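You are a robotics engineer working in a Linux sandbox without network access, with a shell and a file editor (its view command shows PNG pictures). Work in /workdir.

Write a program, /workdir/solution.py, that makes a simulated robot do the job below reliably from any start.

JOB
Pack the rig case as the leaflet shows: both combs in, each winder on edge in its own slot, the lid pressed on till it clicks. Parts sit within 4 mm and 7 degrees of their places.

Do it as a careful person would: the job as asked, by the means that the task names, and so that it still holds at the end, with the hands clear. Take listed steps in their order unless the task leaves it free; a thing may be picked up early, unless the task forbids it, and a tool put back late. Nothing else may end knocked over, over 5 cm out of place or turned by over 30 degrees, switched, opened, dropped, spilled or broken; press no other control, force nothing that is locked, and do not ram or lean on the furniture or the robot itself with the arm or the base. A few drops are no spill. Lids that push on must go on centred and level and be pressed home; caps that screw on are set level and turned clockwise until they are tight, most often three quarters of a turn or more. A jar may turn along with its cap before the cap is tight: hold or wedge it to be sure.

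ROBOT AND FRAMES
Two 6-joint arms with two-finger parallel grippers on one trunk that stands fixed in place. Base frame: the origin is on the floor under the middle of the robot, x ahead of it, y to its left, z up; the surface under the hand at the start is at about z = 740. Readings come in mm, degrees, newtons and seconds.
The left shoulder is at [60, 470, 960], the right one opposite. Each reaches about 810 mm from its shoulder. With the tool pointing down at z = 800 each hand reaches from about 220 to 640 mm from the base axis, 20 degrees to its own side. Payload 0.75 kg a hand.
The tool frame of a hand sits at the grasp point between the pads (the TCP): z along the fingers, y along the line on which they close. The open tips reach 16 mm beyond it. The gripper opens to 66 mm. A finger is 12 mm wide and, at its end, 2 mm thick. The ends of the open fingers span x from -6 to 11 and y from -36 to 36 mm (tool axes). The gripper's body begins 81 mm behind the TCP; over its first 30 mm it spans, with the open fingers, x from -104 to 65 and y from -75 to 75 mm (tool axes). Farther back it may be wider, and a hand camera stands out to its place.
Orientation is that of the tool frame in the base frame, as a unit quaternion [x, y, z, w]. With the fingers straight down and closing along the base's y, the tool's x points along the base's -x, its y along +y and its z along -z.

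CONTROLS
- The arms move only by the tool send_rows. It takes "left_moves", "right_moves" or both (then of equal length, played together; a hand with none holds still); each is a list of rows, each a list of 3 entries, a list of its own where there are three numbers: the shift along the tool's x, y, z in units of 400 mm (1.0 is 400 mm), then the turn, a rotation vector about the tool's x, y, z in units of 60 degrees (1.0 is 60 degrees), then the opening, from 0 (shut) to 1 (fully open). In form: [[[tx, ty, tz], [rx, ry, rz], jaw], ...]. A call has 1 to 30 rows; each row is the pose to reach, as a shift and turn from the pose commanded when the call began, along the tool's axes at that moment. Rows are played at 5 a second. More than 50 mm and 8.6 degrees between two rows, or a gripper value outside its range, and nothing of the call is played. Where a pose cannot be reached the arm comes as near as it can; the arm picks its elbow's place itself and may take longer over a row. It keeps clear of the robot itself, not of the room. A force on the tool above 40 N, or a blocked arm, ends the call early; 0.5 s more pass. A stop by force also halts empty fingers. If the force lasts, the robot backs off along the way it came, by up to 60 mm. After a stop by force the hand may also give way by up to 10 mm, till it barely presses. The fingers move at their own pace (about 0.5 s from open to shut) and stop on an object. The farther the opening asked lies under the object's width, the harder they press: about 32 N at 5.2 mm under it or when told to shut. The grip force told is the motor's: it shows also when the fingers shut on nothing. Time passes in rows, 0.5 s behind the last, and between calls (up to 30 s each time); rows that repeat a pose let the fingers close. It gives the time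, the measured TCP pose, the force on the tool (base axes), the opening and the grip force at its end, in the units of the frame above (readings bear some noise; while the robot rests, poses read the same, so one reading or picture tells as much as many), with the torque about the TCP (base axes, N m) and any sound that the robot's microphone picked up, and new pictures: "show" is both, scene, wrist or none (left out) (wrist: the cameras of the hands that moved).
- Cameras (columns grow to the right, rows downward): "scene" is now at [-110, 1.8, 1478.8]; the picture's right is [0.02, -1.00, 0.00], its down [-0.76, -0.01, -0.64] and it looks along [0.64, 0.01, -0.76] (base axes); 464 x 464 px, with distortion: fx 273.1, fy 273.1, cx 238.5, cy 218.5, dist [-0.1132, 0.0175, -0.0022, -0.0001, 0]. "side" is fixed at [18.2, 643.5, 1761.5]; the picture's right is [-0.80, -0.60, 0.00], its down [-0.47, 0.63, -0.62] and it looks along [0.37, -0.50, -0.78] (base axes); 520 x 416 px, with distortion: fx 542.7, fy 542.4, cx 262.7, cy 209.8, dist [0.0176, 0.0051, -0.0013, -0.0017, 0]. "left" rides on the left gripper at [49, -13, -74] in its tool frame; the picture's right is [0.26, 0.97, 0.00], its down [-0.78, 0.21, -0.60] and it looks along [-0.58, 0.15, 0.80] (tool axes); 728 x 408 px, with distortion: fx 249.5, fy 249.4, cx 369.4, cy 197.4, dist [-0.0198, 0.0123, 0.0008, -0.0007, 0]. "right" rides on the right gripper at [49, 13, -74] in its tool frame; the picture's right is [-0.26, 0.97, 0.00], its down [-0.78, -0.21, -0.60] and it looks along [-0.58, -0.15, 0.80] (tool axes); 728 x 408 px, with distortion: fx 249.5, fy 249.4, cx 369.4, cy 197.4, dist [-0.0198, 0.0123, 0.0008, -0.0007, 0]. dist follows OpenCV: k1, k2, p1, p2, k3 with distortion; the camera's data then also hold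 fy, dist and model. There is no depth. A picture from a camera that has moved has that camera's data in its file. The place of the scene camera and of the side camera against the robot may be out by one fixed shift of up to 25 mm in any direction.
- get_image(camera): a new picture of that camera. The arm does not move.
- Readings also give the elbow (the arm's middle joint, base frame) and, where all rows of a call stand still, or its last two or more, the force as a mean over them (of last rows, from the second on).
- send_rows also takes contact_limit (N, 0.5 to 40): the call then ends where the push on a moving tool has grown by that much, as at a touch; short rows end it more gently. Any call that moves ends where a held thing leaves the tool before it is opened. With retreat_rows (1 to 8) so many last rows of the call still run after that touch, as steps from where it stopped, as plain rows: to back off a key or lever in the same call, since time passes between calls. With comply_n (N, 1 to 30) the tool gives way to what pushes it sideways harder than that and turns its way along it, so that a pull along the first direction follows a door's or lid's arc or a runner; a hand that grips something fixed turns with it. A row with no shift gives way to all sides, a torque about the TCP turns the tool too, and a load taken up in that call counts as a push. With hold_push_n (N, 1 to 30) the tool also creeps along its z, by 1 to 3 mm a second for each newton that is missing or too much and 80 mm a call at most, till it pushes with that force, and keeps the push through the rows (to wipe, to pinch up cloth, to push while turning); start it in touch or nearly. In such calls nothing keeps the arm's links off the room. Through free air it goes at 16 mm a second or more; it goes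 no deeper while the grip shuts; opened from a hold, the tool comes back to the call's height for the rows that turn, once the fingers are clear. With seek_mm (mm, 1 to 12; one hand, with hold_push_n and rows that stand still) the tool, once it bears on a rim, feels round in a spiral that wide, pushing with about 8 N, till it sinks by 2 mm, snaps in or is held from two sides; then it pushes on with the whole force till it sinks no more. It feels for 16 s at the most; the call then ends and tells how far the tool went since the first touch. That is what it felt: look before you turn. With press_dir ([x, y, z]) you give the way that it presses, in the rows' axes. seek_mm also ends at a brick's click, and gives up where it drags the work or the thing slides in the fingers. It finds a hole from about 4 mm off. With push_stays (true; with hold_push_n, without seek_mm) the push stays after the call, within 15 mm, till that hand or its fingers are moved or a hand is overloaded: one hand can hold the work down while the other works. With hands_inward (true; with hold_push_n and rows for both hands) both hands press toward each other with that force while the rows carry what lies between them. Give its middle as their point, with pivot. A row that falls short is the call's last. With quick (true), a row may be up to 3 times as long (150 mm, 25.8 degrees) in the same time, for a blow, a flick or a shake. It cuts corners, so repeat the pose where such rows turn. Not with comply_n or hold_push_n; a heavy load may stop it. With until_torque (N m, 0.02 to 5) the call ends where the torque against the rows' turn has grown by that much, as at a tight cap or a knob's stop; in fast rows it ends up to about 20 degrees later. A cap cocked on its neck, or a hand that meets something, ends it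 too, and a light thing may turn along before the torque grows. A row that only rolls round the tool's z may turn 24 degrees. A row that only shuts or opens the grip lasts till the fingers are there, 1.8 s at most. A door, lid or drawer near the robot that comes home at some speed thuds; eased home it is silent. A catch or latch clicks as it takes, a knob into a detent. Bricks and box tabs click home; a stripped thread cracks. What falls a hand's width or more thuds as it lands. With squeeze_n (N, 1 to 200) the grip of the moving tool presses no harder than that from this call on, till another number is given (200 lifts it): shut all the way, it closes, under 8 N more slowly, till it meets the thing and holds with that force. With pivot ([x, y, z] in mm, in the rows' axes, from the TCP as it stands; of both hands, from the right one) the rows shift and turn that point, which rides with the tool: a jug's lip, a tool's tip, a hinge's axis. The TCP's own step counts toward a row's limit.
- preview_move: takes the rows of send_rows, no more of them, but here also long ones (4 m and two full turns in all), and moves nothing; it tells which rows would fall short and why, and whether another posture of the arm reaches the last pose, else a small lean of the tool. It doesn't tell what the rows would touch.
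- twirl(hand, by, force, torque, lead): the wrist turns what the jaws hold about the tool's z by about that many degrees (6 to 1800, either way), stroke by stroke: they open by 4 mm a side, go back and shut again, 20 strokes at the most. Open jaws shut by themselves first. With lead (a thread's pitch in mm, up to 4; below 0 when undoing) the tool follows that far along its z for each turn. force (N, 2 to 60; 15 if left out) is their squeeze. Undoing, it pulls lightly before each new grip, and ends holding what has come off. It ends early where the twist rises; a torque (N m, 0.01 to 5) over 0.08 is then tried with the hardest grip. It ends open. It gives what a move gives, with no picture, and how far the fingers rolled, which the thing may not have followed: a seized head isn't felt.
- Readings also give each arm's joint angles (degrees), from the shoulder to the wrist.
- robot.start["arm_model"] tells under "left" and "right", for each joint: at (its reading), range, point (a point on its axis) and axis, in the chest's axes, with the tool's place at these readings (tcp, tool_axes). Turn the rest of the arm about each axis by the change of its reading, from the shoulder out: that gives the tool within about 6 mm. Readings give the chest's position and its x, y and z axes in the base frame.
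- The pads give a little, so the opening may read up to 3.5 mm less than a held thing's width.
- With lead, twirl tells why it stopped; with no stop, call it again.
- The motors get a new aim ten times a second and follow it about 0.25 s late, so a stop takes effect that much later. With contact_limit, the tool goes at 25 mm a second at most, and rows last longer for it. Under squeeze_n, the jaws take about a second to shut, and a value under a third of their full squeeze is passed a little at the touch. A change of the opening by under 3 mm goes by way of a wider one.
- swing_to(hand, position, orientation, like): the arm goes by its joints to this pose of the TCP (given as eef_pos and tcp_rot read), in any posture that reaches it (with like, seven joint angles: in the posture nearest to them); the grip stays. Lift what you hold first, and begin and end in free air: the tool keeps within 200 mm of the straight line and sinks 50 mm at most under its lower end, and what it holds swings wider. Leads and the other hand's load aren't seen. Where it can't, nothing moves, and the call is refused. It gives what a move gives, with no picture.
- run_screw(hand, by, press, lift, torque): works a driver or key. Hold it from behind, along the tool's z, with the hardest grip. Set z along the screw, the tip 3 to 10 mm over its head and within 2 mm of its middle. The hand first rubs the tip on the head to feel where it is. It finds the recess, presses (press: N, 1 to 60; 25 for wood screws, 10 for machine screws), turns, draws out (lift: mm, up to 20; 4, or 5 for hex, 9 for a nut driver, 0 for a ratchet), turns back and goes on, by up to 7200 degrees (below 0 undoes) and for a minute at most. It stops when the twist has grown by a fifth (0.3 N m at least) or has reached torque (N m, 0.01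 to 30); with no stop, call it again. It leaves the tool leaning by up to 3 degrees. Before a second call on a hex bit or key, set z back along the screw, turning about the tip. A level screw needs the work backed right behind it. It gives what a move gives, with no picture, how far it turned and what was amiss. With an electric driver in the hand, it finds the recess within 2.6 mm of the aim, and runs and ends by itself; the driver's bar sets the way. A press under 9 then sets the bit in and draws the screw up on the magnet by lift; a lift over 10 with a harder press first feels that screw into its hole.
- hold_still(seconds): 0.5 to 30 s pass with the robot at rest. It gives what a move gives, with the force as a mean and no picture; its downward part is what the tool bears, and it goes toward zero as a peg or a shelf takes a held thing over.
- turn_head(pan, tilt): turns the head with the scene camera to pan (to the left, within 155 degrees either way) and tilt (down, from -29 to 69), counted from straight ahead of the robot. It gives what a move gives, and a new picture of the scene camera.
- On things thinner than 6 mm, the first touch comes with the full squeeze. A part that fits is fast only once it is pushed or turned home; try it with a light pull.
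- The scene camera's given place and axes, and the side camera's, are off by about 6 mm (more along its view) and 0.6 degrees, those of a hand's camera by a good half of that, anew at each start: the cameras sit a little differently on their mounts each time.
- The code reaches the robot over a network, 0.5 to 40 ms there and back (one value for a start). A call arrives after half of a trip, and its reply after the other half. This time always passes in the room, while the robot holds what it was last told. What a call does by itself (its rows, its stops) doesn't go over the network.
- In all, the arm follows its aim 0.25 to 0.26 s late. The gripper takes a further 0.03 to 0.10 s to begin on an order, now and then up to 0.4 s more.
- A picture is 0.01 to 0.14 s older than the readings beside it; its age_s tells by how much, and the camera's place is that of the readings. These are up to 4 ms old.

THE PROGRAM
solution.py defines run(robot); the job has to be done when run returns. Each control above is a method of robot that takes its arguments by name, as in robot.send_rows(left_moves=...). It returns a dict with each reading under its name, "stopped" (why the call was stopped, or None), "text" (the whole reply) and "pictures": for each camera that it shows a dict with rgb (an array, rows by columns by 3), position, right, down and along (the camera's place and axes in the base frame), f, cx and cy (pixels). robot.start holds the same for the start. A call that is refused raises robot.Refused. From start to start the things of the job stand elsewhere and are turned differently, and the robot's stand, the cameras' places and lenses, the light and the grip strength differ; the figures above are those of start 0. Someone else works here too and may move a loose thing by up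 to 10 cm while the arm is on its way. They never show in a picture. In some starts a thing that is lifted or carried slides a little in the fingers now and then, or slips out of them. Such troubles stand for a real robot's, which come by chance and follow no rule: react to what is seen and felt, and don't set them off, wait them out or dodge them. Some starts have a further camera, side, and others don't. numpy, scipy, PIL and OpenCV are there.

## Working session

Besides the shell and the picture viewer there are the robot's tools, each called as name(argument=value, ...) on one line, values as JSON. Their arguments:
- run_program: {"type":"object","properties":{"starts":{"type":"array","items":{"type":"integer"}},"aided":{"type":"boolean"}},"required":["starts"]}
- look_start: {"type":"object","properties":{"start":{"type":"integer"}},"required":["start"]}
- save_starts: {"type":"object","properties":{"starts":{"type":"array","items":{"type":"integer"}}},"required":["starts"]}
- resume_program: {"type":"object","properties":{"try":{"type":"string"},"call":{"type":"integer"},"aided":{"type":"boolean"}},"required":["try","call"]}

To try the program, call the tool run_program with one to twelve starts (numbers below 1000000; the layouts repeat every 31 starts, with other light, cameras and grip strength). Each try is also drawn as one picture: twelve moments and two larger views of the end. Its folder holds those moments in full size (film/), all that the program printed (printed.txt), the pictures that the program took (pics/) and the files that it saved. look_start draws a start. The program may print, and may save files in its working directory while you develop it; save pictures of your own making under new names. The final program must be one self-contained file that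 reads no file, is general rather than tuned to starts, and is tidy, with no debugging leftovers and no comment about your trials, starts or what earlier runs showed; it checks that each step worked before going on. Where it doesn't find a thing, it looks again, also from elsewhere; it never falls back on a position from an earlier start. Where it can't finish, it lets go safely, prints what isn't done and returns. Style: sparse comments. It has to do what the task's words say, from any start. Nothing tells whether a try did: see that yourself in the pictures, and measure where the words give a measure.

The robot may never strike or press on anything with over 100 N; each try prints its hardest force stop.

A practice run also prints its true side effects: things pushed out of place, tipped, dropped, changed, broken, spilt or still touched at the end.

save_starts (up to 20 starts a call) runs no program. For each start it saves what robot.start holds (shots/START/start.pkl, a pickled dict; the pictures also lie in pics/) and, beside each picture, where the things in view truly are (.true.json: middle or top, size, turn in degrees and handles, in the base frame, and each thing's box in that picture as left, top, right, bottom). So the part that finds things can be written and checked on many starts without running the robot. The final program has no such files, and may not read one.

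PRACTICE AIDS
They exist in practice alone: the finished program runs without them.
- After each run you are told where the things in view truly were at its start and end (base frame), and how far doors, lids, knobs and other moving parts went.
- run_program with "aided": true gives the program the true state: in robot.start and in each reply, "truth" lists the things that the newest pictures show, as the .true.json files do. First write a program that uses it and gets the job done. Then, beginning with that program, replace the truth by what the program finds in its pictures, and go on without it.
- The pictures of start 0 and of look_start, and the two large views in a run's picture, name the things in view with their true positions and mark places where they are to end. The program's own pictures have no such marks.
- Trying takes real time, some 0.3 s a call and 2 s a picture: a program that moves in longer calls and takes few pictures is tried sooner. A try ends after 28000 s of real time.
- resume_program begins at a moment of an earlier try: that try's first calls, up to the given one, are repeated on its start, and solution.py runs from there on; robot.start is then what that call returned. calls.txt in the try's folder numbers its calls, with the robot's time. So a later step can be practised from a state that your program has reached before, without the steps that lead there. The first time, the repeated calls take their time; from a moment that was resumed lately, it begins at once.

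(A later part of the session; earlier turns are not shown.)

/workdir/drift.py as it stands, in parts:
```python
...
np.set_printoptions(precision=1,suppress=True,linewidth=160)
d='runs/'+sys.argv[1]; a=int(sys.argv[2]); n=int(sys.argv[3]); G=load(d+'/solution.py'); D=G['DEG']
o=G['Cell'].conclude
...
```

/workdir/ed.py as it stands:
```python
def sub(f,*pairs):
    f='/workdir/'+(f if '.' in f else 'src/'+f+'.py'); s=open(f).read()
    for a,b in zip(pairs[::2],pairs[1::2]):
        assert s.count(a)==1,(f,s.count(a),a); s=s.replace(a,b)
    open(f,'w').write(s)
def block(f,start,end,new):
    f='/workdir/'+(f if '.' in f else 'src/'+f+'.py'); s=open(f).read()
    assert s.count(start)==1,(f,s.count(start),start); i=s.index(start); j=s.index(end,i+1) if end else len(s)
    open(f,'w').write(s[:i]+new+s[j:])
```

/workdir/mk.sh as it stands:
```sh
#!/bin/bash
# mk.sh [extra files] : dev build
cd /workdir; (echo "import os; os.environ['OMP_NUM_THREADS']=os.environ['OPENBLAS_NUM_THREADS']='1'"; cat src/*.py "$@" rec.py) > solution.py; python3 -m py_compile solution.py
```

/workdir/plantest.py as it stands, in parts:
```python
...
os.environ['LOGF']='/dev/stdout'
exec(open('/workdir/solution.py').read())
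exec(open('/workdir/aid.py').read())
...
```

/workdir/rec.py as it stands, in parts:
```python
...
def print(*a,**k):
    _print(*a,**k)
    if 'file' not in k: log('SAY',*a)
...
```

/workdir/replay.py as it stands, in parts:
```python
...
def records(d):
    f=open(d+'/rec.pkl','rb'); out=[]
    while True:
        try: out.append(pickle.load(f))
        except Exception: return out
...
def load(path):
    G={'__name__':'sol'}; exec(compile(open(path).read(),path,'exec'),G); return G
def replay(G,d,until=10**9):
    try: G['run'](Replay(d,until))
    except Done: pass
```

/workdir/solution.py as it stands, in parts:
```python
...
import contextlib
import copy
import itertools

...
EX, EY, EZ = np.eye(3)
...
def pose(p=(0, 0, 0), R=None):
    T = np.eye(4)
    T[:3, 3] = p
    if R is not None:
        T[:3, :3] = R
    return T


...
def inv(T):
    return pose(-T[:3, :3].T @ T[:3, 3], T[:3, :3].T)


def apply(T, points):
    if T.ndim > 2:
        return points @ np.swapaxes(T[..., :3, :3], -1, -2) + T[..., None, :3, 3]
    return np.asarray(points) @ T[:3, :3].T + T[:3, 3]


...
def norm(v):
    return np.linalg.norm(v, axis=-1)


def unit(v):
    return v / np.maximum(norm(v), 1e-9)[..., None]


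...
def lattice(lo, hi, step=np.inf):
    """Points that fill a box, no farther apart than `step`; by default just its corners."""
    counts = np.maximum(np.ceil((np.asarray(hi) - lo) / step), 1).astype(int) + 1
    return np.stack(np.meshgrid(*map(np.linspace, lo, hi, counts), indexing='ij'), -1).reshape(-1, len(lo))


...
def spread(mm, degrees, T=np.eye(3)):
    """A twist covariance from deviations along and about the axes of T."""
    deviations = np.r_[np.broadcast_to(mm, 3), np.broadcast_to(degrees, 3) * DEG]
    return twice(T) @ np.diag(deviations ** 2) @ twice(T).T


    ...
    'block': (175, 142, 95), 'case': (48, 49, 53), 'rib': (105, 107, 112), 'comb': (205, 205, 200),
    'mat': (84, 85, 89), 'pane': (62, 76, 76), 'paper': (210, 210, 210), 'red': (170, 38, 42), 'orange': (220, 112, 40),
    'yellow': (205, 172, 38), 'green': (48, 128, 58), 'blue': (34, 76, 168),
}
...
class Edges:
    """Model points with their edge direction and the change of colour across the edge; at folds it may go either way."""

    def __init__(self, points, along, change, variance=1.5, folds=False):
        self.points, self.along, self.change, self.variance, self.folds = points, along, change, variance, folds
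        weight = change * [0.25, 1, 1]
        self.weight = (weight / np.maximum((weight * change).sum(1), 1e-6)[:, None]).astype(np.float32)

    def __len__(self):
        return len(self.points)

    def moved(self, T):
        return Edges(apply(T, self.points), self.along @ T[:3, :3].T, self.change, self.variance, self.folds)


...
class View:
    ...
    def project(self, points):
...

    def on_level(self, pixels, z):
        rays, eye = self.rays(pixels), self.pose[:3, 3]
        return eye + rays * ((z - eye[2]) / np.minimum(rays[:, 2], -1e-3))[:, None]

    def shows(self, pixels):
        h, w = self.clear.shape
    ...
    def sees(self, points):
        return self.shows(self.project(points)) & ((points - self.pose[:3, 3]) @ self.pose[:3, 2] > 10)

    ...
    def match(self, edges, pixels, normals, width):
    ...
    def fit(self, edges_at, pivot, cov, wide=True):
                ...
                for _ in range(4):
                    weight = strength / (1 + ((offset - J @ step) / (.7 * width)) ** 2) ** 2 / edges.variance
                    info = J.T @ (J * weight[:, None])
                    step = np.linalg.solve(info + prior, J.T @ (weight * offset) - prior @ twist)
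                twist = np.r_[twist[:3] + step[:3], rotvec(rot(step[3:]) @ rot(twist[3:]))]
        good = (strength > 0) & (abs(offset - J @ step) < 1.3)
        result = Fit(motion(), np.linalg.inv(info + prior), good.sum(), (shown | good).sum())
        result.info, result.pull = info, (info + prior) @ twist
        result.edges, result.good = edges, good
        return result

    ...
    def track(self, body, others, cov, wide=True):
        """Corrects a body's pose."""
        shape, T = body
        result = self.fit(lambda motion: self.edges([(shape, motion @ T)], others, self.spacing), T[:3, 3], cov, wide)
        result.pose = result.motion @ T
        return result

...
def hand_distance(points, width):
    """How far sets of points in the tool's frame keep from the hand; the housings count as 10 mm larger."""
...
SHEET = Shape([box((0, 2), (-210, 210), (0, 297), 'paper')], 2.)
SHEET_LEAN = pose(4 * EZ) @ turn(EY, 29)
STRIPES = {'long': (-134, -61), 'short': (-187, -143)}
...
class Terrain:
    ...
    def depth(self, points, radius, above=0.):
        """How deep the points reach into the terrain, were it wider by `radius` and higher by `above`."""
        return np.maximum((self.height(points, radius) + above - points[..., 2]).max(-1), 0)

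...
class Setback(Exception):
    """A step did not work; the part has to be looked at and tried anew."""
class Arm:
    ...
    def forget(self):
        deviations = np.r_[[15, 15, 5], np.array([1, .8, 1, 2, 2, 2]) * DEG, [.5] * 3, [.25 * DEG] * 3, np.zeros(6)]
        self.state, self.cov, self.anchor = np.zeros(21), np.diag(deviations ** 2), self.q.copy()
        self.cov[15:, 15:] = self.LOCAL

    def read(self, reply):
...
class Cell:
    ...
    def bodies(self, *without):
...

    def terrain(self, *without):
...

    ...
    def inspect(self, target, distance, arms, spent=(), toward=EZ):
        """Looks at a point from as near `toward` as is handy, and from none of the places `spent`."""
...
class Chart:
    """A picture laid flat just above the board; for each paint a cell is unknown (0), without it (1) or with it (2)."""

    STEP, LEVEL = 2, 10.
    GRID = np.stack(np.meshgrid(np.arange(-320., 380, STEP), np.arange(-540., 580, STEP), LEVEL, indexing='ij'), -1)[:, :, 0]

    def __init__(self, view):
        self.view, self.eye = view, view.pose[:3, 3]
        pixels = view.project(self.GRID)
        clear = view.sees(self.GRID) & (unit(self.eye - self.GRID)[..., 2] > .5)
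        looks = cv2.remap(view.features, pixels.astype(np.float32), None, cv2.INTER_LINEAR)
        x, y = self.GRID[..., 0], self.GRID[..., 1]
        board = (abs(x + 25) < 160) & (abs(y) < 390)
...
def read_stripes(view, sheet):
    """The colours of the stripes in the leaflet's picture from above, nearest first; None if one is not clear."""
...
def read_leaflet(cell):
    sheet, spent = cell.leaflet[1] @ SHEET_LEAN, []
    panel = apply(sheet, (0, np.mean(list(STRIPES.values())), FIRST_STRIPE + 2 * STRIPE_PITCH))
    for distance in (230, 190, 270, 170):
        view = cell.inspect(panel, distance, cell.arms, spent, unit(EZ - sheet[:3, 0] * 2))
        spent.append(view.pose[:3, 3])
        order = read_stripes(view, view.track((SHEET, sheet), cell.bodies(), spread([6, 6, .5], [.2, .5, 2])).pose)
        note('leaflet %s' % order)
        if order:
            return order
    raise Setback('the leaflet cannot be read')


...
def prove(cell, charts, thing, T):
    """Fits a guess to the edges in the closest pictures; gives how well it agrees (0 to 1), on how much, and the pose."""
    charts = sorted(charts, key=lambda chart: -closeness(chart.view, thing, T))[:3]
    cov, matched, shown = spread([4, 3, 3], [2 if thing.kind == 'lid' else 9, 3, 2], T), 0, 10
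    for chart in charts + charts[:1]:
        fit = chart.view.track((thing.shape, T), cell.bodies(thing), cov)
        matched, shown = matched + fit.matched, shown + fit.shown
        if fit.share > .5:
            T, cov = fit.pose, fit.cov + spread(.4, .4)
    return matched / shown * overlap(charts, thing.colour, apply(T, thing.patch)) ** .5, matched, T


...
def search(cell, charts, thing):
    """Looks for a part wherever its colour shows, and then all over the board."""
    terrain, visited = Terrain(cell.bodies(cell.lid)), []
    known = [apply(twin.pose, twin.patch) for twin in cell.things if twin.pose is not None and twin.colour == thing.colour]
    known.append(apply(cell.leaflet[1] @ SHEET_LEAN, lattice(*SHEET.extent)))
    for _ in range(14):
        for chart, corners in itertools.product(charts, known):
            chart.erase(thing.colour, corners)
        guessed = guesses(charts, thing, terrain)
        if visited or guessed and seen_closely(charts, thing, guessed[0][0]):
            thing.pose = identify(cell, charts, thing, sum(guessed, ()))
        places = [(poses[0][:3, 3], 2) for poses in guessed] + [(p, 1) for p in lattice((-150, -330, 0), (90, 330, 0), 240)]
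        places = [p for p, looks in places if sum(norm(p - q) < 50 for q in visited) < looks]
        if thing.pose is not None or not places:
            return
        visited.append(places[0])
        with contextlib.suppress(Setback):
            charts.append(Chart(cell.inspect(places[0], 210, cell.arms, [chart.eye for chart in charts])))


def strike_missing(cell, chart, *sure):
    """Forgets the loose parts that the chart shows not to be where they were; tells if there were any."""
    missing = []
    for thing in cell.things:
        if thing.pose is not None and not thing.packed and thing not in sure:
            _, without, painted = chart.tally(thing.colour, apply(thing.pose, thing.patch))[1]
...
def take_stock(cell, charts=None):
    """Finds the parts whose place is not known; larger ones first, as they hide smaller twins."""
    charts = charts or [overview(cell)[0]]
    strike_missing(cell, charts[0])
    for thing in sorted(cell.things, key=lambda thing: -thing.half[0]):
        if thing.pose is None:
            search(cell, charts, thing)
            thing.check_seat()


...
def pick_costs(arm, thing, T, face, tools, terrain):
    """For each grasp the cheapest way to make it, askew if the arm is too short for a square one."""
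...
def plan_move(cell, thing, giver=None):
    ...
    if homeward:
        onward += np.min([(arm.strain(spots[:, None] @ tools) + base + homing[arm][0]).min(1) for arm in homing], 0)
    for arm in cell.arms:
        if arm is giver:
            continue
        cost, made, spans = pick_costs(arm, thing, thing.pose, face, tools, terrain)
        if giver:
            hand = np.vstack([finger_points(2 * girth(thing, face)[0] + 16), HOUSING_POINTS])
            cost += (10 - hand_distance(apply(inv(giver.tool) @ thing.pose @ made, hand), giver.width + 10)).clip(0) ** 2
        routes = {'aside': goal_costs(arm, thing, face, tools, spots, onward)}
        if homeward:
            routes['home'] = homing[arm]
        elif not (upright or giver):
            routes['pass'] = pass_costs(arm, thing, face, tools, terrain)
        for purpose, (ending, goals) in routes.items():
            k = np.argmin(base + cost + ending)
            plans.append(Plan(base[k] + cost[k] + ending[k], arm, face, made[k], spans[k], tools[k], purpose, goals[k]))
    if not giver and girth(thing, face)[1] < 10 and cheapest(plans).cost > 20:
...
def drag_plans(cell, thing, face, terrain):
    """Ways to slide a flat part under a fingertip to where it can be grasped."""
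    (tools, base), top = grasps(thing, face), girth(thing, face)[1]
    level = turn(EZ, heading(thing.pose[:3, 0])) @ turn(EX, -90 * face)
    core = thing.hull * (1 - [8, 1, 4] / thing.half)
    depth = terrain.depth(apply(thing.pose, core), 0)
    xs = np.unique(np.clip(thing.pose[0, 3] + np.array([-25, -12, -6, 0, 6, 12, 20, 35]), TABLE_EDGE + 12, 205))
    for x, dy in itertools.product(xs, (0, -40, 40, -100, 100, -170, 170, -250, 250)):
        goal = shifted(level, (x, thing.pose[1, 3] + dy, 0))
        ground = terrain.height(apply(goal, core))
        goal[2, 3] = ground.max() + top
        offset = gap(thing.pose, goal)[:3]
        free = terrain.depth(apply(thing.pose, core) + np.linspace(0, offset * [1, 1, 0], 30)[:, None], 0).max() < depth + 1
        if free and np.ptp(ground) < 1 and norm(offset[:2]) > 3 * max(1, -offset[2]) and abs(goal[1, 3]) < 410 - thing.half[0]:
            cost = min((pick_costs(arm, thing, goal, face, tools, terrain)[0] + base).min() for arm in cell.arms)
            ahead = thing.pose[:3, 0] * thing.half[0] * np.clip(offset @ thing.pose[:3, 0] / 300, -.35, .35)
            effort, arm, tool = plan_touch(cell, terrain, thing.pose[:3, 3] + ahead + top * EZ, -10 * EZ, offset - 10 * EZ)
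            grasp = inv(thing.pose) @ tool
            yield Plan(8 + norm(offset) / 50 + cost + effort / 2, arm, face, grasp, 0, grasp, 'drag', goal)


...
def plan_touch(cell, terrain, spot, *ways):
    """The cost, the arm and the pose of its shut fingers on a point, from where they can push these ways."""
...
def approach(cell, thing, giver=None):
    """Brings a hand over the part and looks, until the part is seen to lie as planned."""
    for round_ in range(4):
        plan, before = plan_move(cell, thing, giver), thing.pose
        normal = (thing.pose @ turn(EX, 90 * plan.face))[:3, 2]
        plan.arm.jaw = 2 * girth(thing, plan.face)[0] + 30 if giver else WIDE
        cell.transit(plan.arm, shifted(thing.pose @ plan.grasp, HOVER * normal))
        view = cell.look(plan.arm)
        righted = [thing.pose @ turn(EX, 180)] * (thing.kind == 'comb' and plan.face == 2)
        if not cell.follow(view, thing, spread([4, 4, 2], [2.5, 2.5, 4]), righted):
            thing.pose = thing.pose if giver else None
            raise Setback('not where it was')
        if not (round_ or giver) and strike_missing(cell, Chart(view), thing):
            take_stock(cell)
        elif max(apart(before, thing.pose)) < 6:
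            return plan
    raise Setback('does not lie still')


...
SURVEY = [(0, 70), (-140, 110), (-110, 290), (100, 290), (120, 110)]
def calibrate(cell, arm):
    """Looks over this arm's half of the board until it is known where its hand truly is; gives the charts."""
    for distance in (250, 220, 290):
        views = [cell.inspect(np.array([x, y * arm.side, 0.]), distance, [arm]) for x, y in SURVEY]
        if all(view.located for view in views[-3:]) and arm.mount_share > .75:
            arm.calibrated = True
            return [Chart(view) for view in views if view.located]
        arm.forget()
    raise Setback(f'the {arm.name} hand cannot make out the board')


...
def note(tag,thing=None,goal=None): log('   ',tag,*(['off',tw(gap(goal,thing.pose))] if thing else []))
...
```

```bash
cd /workdir && python3 - <<'E'
import cv2,glob
for d in ('018_start13',):
    f=sorted(glob.glob(f'runs/{d}/pics/*.png'))
    print([x.split('/')[-1] for x in f[:20]])
E
cat pic.py
```

```text
['000_left.png', '000_right.png', '000_scene.png', '000_side.png', '003_scene.png', '005_left.png', '008_left.png', '010_left.png', '013_left.png', '015_left.png', '019_right.png', '022_right.png', '024_right.png', '027_right.png', '029_right.png', '032_right.png', '035_right.png', '041_left.png', '045_left.png', '050_left.png']
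# pic.py run calls : raw pictures
import sys
from replay import *
import numpy as np
d=glob.glob('runs/'+sys.argv[1])[0]; L=records(d); nums=sorted({int(os.path.basename(f).split('_')[0]) for f in glob.glob(d+'/pics/*.png')})
M=dict(zip([i for i,(n,k,r) in enumerate(L) if isinstance(r,dict) and r['pictures']],nums)); ims=[]
for n in eval(sys.argv[2]):
    im=cv2.imread(glob.glob('%s/pics/%03d_*.png'%(d,M[n]))[0])
    im=np.ascontiguousarray(im[::-1,::-1]) if im.shape[1]==728 else cv2.resize(im[90:350],(728,408))
    im=(255*(im/255.)**.8).astype(np.uint8); cv2.putText(im,str(n),(5,20),0,.7,(0,255,0),2); ims.append(im)
while len(ims)>1 and len(ims)%2: ims.append(ims[0]*0)
cv2.imwrite('v/a.png',np.vstack([np.hstack(ims[i:i+2]) for i in range(0,len(ims),2)]))
```

```bash
cd /workdir && python3 - <<'E'
import cv2
im=cv2.imread('runs/018_start13/pics/032_right.png')
cv2.imwrite('v/a.png',cv2.resize(im,None,fx=2,fy=2,interpolation=cv2.INTER_CUBIC))
E
```

```text
(no output)
```

View /workdir/v/a.png

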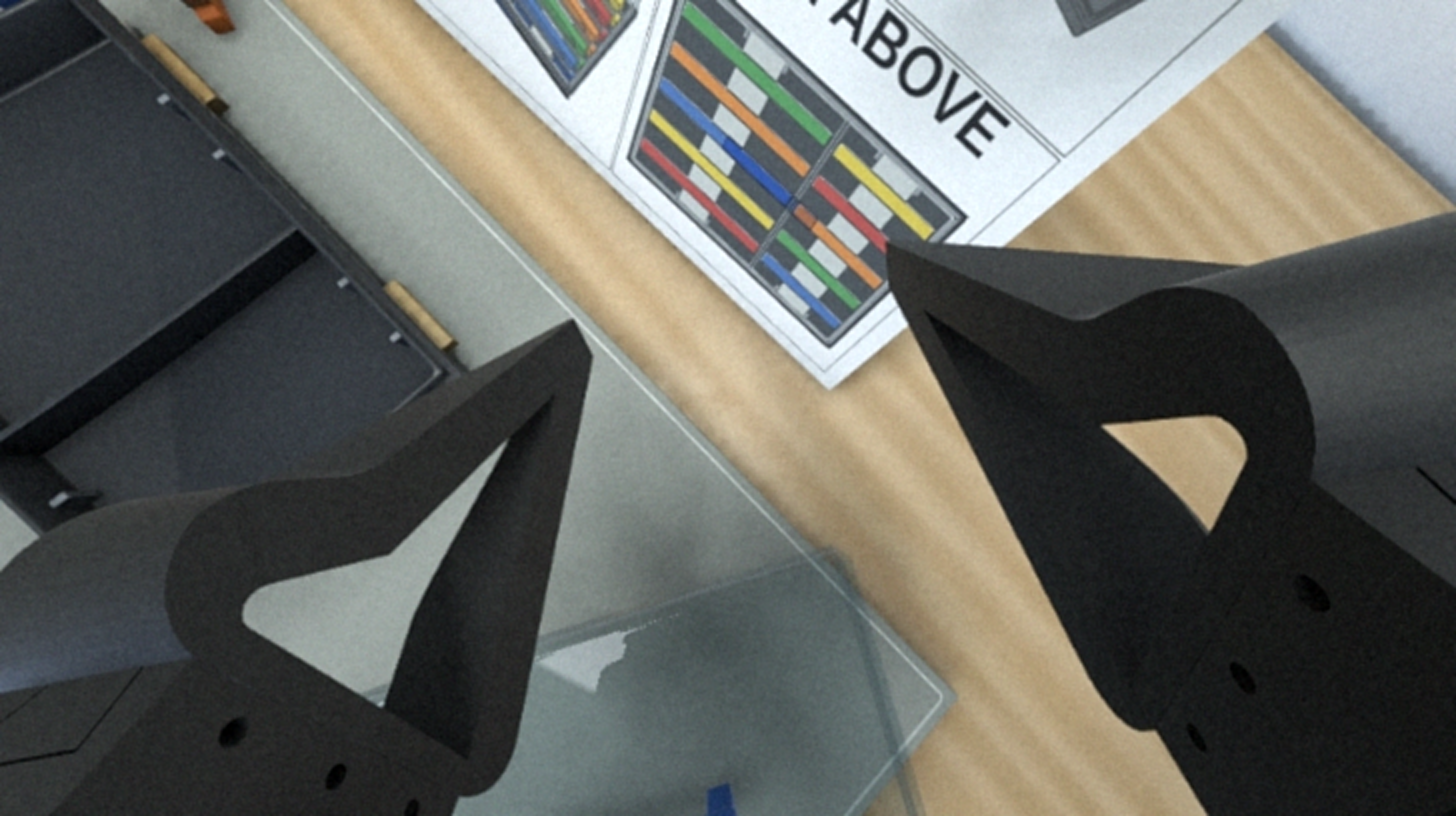

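```bash
cd /workdir && cat replay.py; cat > leafmos.py <<'E'
import sys; sys.path.insert(0,'/workdir')
from replay import *
import numpy as np
d='runs/'+sys.argv[1]; n=int(sys.argv[2]); G=load(d+'/solution.py')
S=3; Y,Z=np.meshgrid(np.linspace(210,-210,420*S),np.linspace(297,0,297*S)); P=np.stack([0*Y,Y,Z],-1)
best=np.zeros(Y.shape); out=np.zeros(Y.shape+(3,))
def H(k,v,cell,a):
    if k!='look': return
    W=G['apply'](cell.leaflet[1]@G['SHEET_LEAN'],P); px=v.project(W).astype(np.float32); ok=v.sees(W)
    a,b=np.gradient(px,axis=(0,1)); q=np.minimum(np.linalg.norm(a,axis=-1),np.linalg.norm(b,axis=-1))*ok
    im=cv2.remap(v.rgb,px,None,cv2.INTER_CUBIC); m=q>best*1.15; out[m]=im[m]; best[m]=q[m]
G['HOOK']=H
replay(G,d,n)
cv2.imwrite('v/a.png',out[...,::-1].clip(0,255))
E
export OMP_NUM_THREADS=1; timeout 500 python3 leafmos.py 018_start15 260 >/dev/null 2>&1; ls -la v/a.png; ls v
```

```text
import os,sys,pickle,glob
os.environ['LOGF']=os.environ.get('LOGF','/tmp/replay.log')
import cv2
class Done(BaseException): pass
def records(d):
    f=open(d+'/rec.pkl','rb'); out=[]
    while True:
        try: out.append(pickle.load(f))
        except Exception: return out
def with_rgb(d,n,r):
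    r=dict(r); r['pictures']={c:{**p,'rgb':cv2.imread('%s/pics/%03d_%s.png'%(d,n,c))[...,::-1]} for c,p in r['pictures'].items()}
    return r
class Replay:
    class Refused(Exception): pass
    def __init__(s,d,until=10**9):
        s.d=d; s.L=records(d)[:until+1]; s.n=0; s.start=with_rgb(d,0,s.L[0][2]); s.nums=sorted({int(os.path.basename(f).split('_')[0]) for f in glob.glob(d+'/pics/*.png')})[1:]
    def __getattr__(s,name):
        def call(**kw):
            s.n+=1
            if s.n>=len(s.L): raise Done()
            nm,k,r=s.L[s.n]
            if nm!=name or set(k)!=set(kw): print('DIVERGED at',s.n,nm,list(k),name,list(kw)); raise Done()
            if isinstance(r,str): raise s.Refused(r)
            return with_rgb(s.d,s.nums.pop(0),r) if r['pictures'] else r
        return call
def load(path):
    G={'__name__':'sol'}; exec(compile(open(path).read(),path,'exec'),G); return G
def replay(G,d,until=10**9):
    try: G['run'](Replay(d,until))
    except Done: pass
-rw-r--r-- 1 agent agent 677905 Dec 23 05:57 v/a.png
a.png
a0.png
a1.png
b.png
r0.png
side0.png
side1.png
side2.png
```

View /workdir/v/a.png

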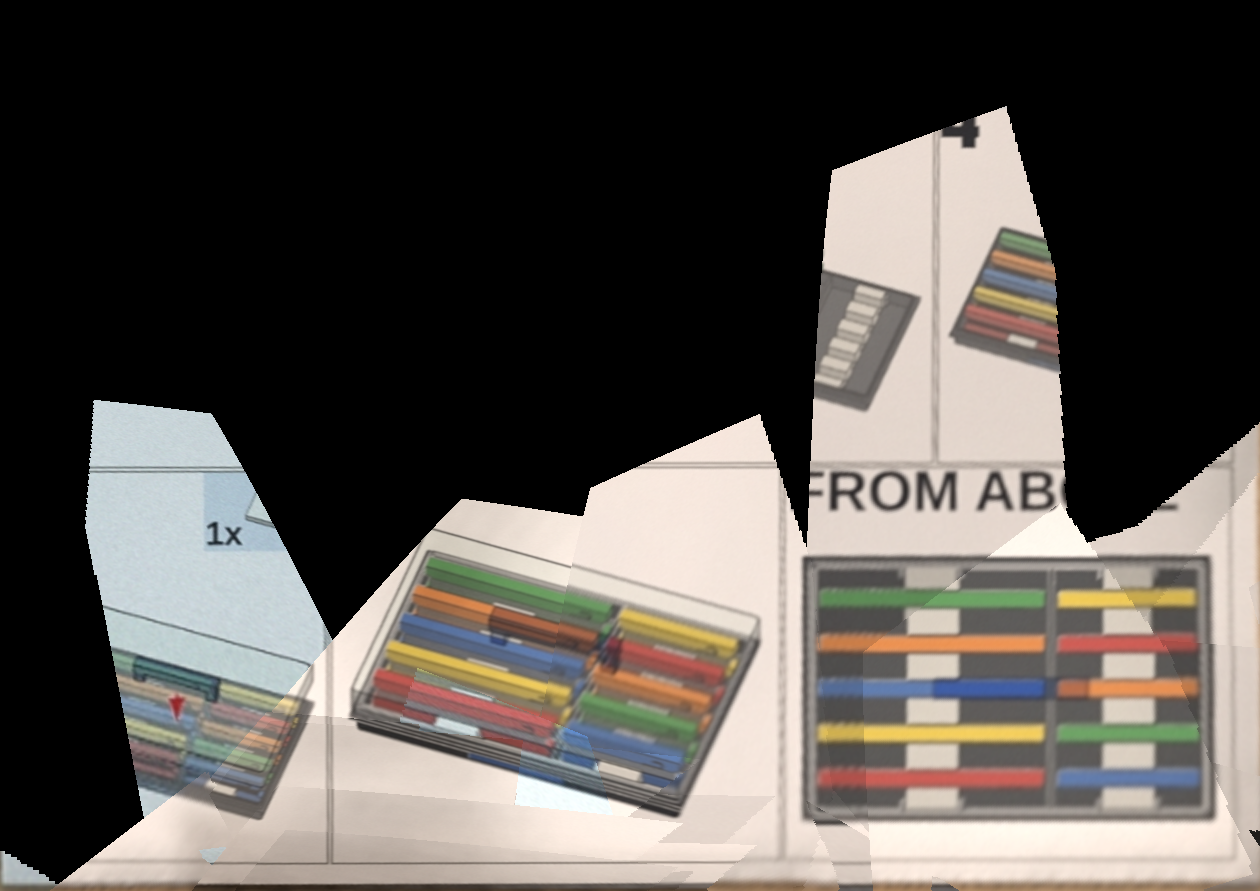

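```bash
cd /workdir && ls runs/018_start14/film | tail; python3 - <<'E'
import cv2,numpy as np
a=cv2.imread('start0/pics/000_right.png'); b=cv2.imread('runs/018_start14/pics/003_scene.png')
b=b[110:210,200:330]; b=cv2.resize(b,(1040,800),interpolation=cv2.INTER_CUBIC)
cv2.imwrite('v/a.png',b)
E
```

```text
02_64s.png
03_98s.png
04_140s.png
05_180s.png
06_248s.png
07_307s.png
08_423s.png
09_521s.png
10_684s.png
11_756s.png
```

View /workdir/v/a.png

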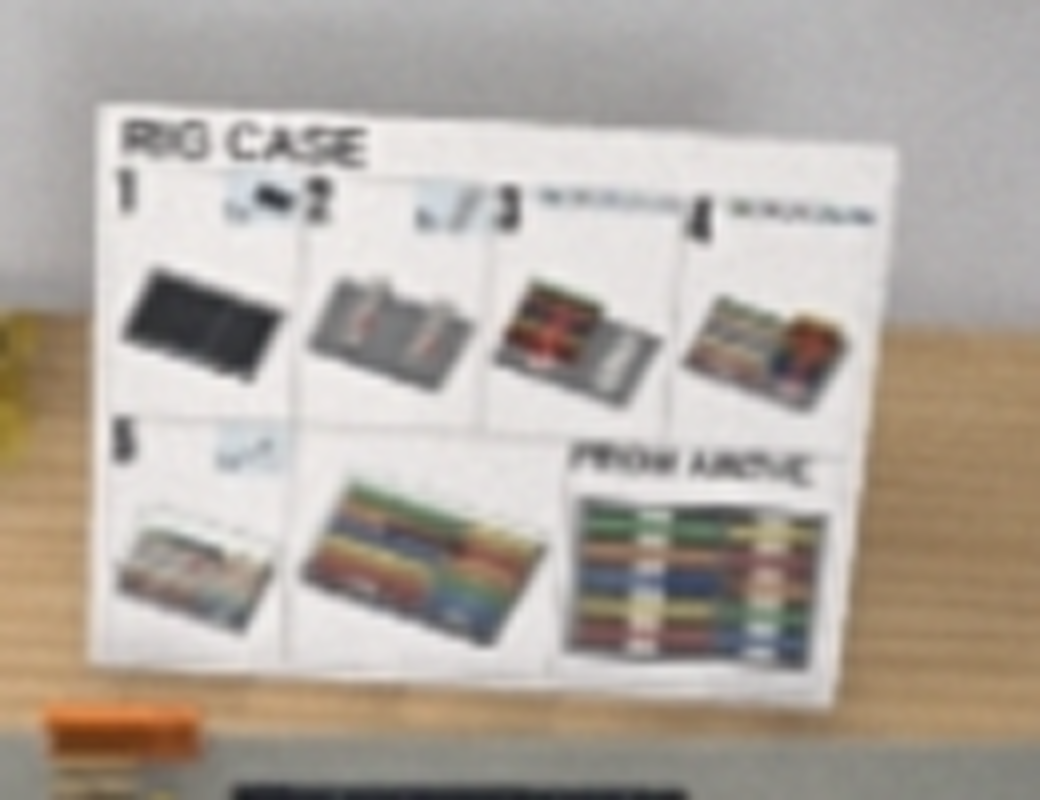

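```bash
cd /workdir && python3 - <<'E'
from replay import *
for d in sorted(glob.glob('runs/018*')):
    R=records(d); out=[]
    for i,(n,k,r) in list(enumerate(R))[-45:]:
        if not isinstance(r,dict): continue
        if r.get('heard'): out.append('%s@%.0fN'%(r['heard'],max(r['left_ft_force'][2],r['right_ft_force'][2])))
        if r['pictures']:
            out+=['%s/%s'%(t['centre'][2],t.get('tilt')) for t in r['truth'] if 'lid' in t['name']]
    print(d,out, 'maxF',max(max(r['left_ft_force'][2],r['right_ft_force'][2]) for n,k,r in R[-30:] if 'left_ft_force' in r))
print([t for t in R[-2][2]['truth'] if 'lid' in t['name']])
E
grep -h "EXTRA heard" runs/01[458]*/log.txt | sed 's/.*EXTRA//' | sort | uniq -c; tail -25 runs/018_start14/log.txt | cut -c1-150
```

```text
runs/018_start13 ['777.0/0', '777.0/0', '777.0/0', '826.0/0', '841.0/0', '807.0/1', '796.0/0', 'snap@16N', '795.0/0'] maxF 22.5
runs/018_start14 ['777.0/0', '777.0/0', '777.0/0', '777.0/0', '777.0/0', '777.0/0', '828.0/0', '843.0/0', '811.0/0', 'snap@2N', '796.0/0', '796.0/0'] maxF 21.9
runs/018_start15 ['777.0/0', '777.0/0', '777.0/0', '777.0/0', '777.0/0', '827.0/0', '843.0/0', '813.0/0', 'snap@1N', '796.0/0', '796.0/0'] maxF 24.4
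runs/018_start17 ['777.0/0', '777.0/0', '777.0/0', '777.0/0', '777.0/0', '777.0/0', '829.0/0', '843.0/0', '810.0/0', '796.0/0', 'snap@14N', '795.0/0'] maxF 20.8
runs/018_start19 ['777.0/0', '777.0/0', '777.0/0', '828.0/0', '843.0/0', '813.0/0', 'snap@-0N', '796.0/0', '796.0/0', '796.0/0'] maxF 21.0
runs/018_start21 ['777.0/0', '777.0/0', '777.0/0', '777.0/0', '828.0/0', '843.0/0', '813.0/0', 'snap@4N', '796.0/0', '796.0/0', '796.0/0'] maxF 23.9
runs/018_start22 ['777.0/0', '777.0/0', '777.0/0', '777.0/0', '830.0/0', '841.0/0', '811.0/0', '796.0/0', 'snap@13N', '795.0/0'] maxF 21.0
runs/018_start30 ['777.0/0', '777.0/0', '777.0/0', '828.0/0', '840.0/1', '811.0/1', '796.0/0', 'snap@15N', '795.0/0'] maxF 20.4
runs/018_start37 ['777.0/0', '777.0/0', '777.0/0', '777.0/0', '777.0/0', '829.0/0', '844.0/0', '813.0/0', 'snap@11N', '795.0/0', '795.0/0'] maxF 22.5
[{'name': 'case lid', 'centre': [508.0, -104.0, 795.0], 'size': [239.0, 153.0, 50.0], 'yaw': -90.0, 'tilt': 0, 'foot_top_z': [770.0, 820.0]}]
     26  heard snap
[479 726s]  aligned off [-1. -1.2 17. -0.3 0. 0.1]
[480 727s] look right   n 357 share 0.98 corr [-0.3 -0.1 -0.2 0. 0. -0. ] w 11.6
[480 727s] follow comb False 0 0.0 moved [0. 0. 0. 0. 0. 0.] est-true [-0.2 -0.4 0.5] yaw 0.0 tilt 0.0/0
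[480 727s] follow lid True 541 0.91 moved [-0.2 0.2 0.1 -0.1 -0.3 0.1] est-true [-0.2 -0.9 0.5] yaw 0.2 tilt 0.4/0
[480 727s]  p 0.0 f 3.3 w 0 off [-2.1 -1.2 16.4 -0.3 -0.2 0.1]
[481 728s]  p 0.0 f -0.2 w 0 off [-1.5 -0.2 11.3 -0.5 0.1 0.2]
[482 729s]  p 0.0 f -0.1 w 0 off [-0.7 0.4 7.7 -0.5 0.2 0.2]
[483 730s]  p 0.0 f -0.1 w 0 off [-0.2 0.2 5.9 -0.6 0.2 0.3]
[484 730s]  p 1.1 f 1.2 w 0 off [0.9 0.8 3.5 -0.6 0.3 0.4]
[485 732s]  p 2.1 f 7.4 w 0 off [0.1 0.4 0.7 -0.3 0.2 0.5]
[486 732s] EXTRA heard snap
[488 735s] look right   n 341 share 0.93 corr [0.1 0. -0.1 0. 0. 0. ] w 66.0
[488 735s] follow lid True 471 0.88 moved [-0.4 -0.6 0.2 0.4 -0.2 -0.5] est-true [0.5 0.1 -0.1] yaw 0.0 tilt 0.0/0
[488 735s]  released off [-0.2 -0.1 0.8 0. -0. 0.1]
[492 741s]  press 3.9 [-0.8 0.1 10.8]
[493 742s]  press 3.5 [-1.3 0.5 5.6]
[494 743s]  press 3.6 [-0.6 0.8 2.2]
[495 744s]  press 7.5 [-0.8 0.7 0. ]
[496 745s]  press 13.9 [-0.7 0.7 -0.1]
[497 746s]  press 18.3 [-0.5 0.7 -0.2]
[498 747s]  press 21.9 [-0.3 0.8 -0.3]
[501 752s] look right   n 401 share 0.78 corr [-0.3 0.1 0.1 -0. -0. 0. ] w 66.0
[501 752s]  confirm lid 450 0.81
[501 752s] SAY The case is packed and its lid has clicked.
[502 756s] cpu 57.29 {'locate': 3.5, 'track': 15.5, 'move': 1.2, 'look': 6.5, 'plan_move': 15.1, 'follow': 8.6}
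```

```bash
cd /workdir && grep -h SAY runs/01[1-8]*/log.txt | sed 's/.*SAY//; s/long [a-z]* winder/winder/; s/short [a-z]* winder/winder/' | cut -c1-70 | sort | uniq -c | sort -rn; grep -h "confirm lid" runs/01[458]*/log.txt | awk '{print $NF}' | sort | tr '\n' ' '; echo; awk 'length>120{print FILENAME":"FNR": "length}' src/*.py; python3 -m pyflakes --version; python3 -m pycodestyle --version
```

```text
     32  The case is packed and its lid has clicked.
     31  winder: row 1 steps farther than a row can; nothing moved
     10  comb: not found
      8  winder: no grasp in reach
      7  comb: not where it was
      7  comb: does not sit right
      5  winder: not seen in the hand
      5  comb: not seen between the fingers
      4  winder: not where it was
      4  winder: does not sit right
      4  winder: 1.0900063885489422 is not a number from 0 to 1
      4  comb: slipped out of the fingers
      3  winder: does not go in
      3  comb: does not go in
      3  Stopped: gave up on the comb. Not in place: comb, winder, long orange
      2  lid: slipped out of the fingers
      2  comb: not seen in the hand
      2  ['arm_model', 'chest axes', 'chest position', 'head pan, tilt', 'pict
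      2  Stopped: gave up on the winder. Not in place: long green winder, lid.
      1  winder: the fingers missed it
      1  winder: the arm fell short
      1  winder: out of reach
      1  winder: did not slide as meant
      1  lid: not where it was
      1  comb: the fingers missed it
      1  comb: the arm fell short
      1  comb: out of reach
      1  comb: not where it was set down
      1  ['comb', 'winder', 'short orange winder', 'short yellow winder', 'sho
      1  ['comb', 'comb', 'winder', 'long orange winder', 'long yellow winder'
      1  Stopped: gave up on the winder. Not in place: short red winder, short
      1  Stopped: gave up on the winder. Not in place: short green winder, lid
      1  Stopped: gave up on the winder. Not in place: short blue winder, lid.
      1  Stopped: gave up on the comb. Not in place: comb, winder, short orang
0.58 0.60 0.65 0.67 0.68 0.68 0.71 0.71 0.71 0.73 0.75 0.76 0.77 0.77 0.77 0.78 0.79 0.79 0.81 0.81 0.81 0.81 0.85 0.85 0.85 0.87 0.87 0.88 0.88 0.89 0.89 0.90 
src/b_vision.py:103: 121
src/g_find.py:30: 125
src/g_find.py:196: 122
src/g_find.py:221: 123
src/g_find.py:229: 124
src/h_plan.py:100: 121
src/h_plan.py:140: 124
src/h_plan.py:141: 127
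src/h_plan.py:144: 123
python3.13: No module named pyflakes
python3.13: No module named pycodestyle
```

```bash
cd /workdir && PYTHONPATH=. python3 - <<'E'
from ed import *
sub('a_geom', "import copy\n", "")
sub('b_vision',
 '"""Model points with their edge direction and the change of colour across the edge; at folds it may go either way."""',
 '"""Model points with their edge\'s direction and the change of colour across it; at folds it may go either way."""',
 "        result.edges, result.good = edges, good\n", "",
 """    def on_level(self, pixels, z):
        rays, eye = self.rays(pixels), self.pose[:3, 3]
        return eye + rays * ((z - eye[2]) / np.minimum(rays[:, 2], -1e-3))[:, None]

""", "",
 """    'mat': (84, 85, 89), 'pane': (62, 76, 76), 'paper': (210, 210, 210), 'red': (170, 38, 42), 'orange': (220, 112, 40),
    'yellow'""", """    'mat': (84, 85, 89), 'pane': (62, 76, 76), 'paper': (210, 210, 210), 'red': (170, 38, 42),
    'orange': (220, 112, 40), 'yellow'""")
sub('g_find',
 "    GRID = np.stack(np.meshgrid(np.arange(-320., 380, STEP), np.arange(-540., 580, STEP), LEVEL, indexing='ij'), -1)[:, :, 0]",
 "    GRID = np.moveaxis(np.mgrid[-320:380:STEP, -540:580:STEP], 0, -1) @ np.eye(2, 3) + LEVEL * EZ",
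 '"""Fits a guess to the edges in the closest pictures; gives how well it agrees (0 to 1), on how much, and the pose."""',
 '"""Fits a guess to the closest pictures; gives how well it agrees (0 to 1), on how many points, and the pose."""',
 "    known = [apply(twin.pose, twin.patch) for twin in cell.things if twin.pose is not None and twin.colour == thing.colour]\n",
 "    twins = [twin for twin in cell.things if twin.colour == thing.colour]\n    known = [apply(twin.pose, twin.patch) for twin in twins if twin.pose is not None]\n",
 "        places = [(poses[0][:3, 3], 2) for poses in guessed] + [(p, 1) for p in lattice((-150, -330, 0), (90, 330, 0), 240)]\n",
 "        places = [(poses[0][:3, 3], 2) for poses in guessed]\n        places += [(p, 1) for p in lattice((-150, -330, 0), (90, 330, 0), 240)]\n")
block('g_find', "        view = cell.inspect(panel, distance", "    raise Setback('the leaflet cannot be read')",
"""        with contextlib.suppress(Setback):
            view = cell.inspect(panel, distance, cell.arms, spent, unit(EZ - sheet[:3, 0] * 2))
            spent.append(view.pose[:3, 3])
            fit = view.track((SHEET, sheet), cell.bodies(), spread([6, 6, .5], [.2, .5, 2]))
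            order = read_stripes(view, fit.pose)
            note('leaflet %s' % order)
            if order:
                return order
""")
block('j_run', "        views = [cell.inspect(np.array([x, y * arm.side", "        arm.forget()",
"""        with contextlib.suppress(Setback):
            views = [cell.inspect(np.array([x, y * arm.side, 0.]), distance, [arm]) for x, y in SURVEY]
            if all(view.located for view in views[-3:]) and arm.mount_share > .75:
                arm.calibrated = True
                return [Chart(view) for view in views if view.located]
""")
sub('j_run', """            if thing.pose is None:
                raise Setback('not found')
""", "")
sub('i_pack', """    for round_ in range(4):
""", """    for attempt in range(4):
        if thing.pose is None:
            raise Setback('not found')
""", "if not (round_ or giver)", "if not (attempt or giver)")
sub('h_plan',
 "            cost += (10 - hand_distance(apply(inv(giver.tool) @ thing.pose @ made, hand), giver.width + 10)).clip(0) ** 2\n",
 "            room = hand_distance(apply(inv(giver.tool) @ thing.pose @ made, hand), giver.width + 10)\n            cost += (10 - room).clip(0) ** 2\n",
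 "    depth = terrain.depth(apply(thing.pose, core), 0)\n",
 "    lying, along = apply(thing.pose, core), thing.pose[:3, 0]\n")
block('h_plan', "        free = terrain.depth(apply(thing.pose, core) + np.linspace", "            grasp = inv(thing.pose) @ tool",
"""        swept = lying + np.linspace(0, offset * [1, 1, 0], 30)[:, None]
        free = terrain.depth(swept, 0).max() < terrain.depth(lying, 0) + 1 and abs(goal[1, 3]) < 410 - thing.half[0]
        if free and np.ptp(ground) < 1 and norm(offset[:2]) > 3 * max(1, -offset[2]):
            cost = min((pick_costs(arm, thing, goal, face, tools, terrain)[0] + base).min() for arm in cell.arms)
            spot = thing.pose[:3, 3] + along * thing.half[0] * np.clip(offset @ along / 300, -.35, .35) + top * EZ
            effort, arm, tool = plan_touch(cell, terrain, spot, -10 * EZ, offset - 10 * EZ)
""")
E
cat > final.py <<'E'
import glob,re,ast,collections
head='''"""Packs the rig case as its leaflet shows: the combs, the long winders, the short winders, the lid.

The arms' readings are too coarse for the slots, so each picture from a hand is fitted to a model of the board and
the case, which tells where that hand truly is. Parts are fitted in the same way, on the table and in the fingers.
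Lengths are in mm. Poses are 4x4 matrices in the board's frame: the origin under the middle of the case, x away
from the robot, z up. A twist is a shift followed by a rotation vector.
"""
'''
s=head+''.join(open(f).read() for f in sorted(glob.glob('/workdir/src/*.py')))
s=''.join(l for l in s.splitlines(True) if not re.match(r'\s*note\(',l))
open('/workdir/solution.py','w').write(s)
t=ast.parse(s); used=collections.Counter(); defs=set()
for n in ast.walk(t):
    if isinstance(n,ast.Name): (defs.add(n.id) if isinstance(n.ctx,ast.Store) else used.update([n.id]))
    elif isinstance(n,ast.Attribute): (defs.add(n.attr) if isinstance(n.ctx,ast.Store) else used.update([n.attr]))
    elif isinstance(n,(ast.FunctionDef,ast.ClassDef)): defs.add(n.name)
    elif isinstance(n,ast.alias): defs.add(n.asname or n.name)
print('unused',sorted(d for d in defs if not used[d]))
for f in ast.walk(t):
    if isinstance(f,ast.FunctionDef):
        st={n.id for n in ast.walk(f) if isinstance(n,ast.Name) and isinstance(n.ctx,ast.Store)}|{a.arg for a in f.args.args}
        ld={n.id for n in ast.walk(f) if isinstance(n,ast.Name) and isinstance(n.ctx,ast.Load)}
        if st-ld-{'_','self'}: print(f.name,st-ld-{'_','self'})
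print('long',[i+1 for i,l in enumerate(s.splitlines()) if len(l)>120],'lines',s.count('\n'), 'note' in re.findall(r'\w+(?=\()',s))
E
python3 final.py; ./mk.sh; export OMP_NUM_THREADS=1; cat > rp.py <<'E'
import sys; sys.path.insert(0,'/workdir')
from replay import *
G=load('/workdir/solution.py'); replay(G,'runs/'+sys.argv[1]); print(sys.argv[1],'replayed')
E
(LOGF=/tmp/a.log python3 rp.py 018_start37 & LOGF=/tmp/b.log python3 rp.py 018_start14; wait); diff <(cut -c1-150 /tmp/a.log) <(cut -c1-150 runs/018_start37/log.txt) | wc -l;  diff <(cut -c1-150 /tmp/b.log) <(cut -c1-150 runs/018_start14/log.txt) | wc -l
```

```text
unused ['_', '__init__', '__len__', 'run']
long [] lines 1896 False
The case is packed and its lid has clicked.
018_start37 replayed
comb: slipped out of the fingers
The case is packed and its lid has clicked.
018_start14 replayed
4
4
```

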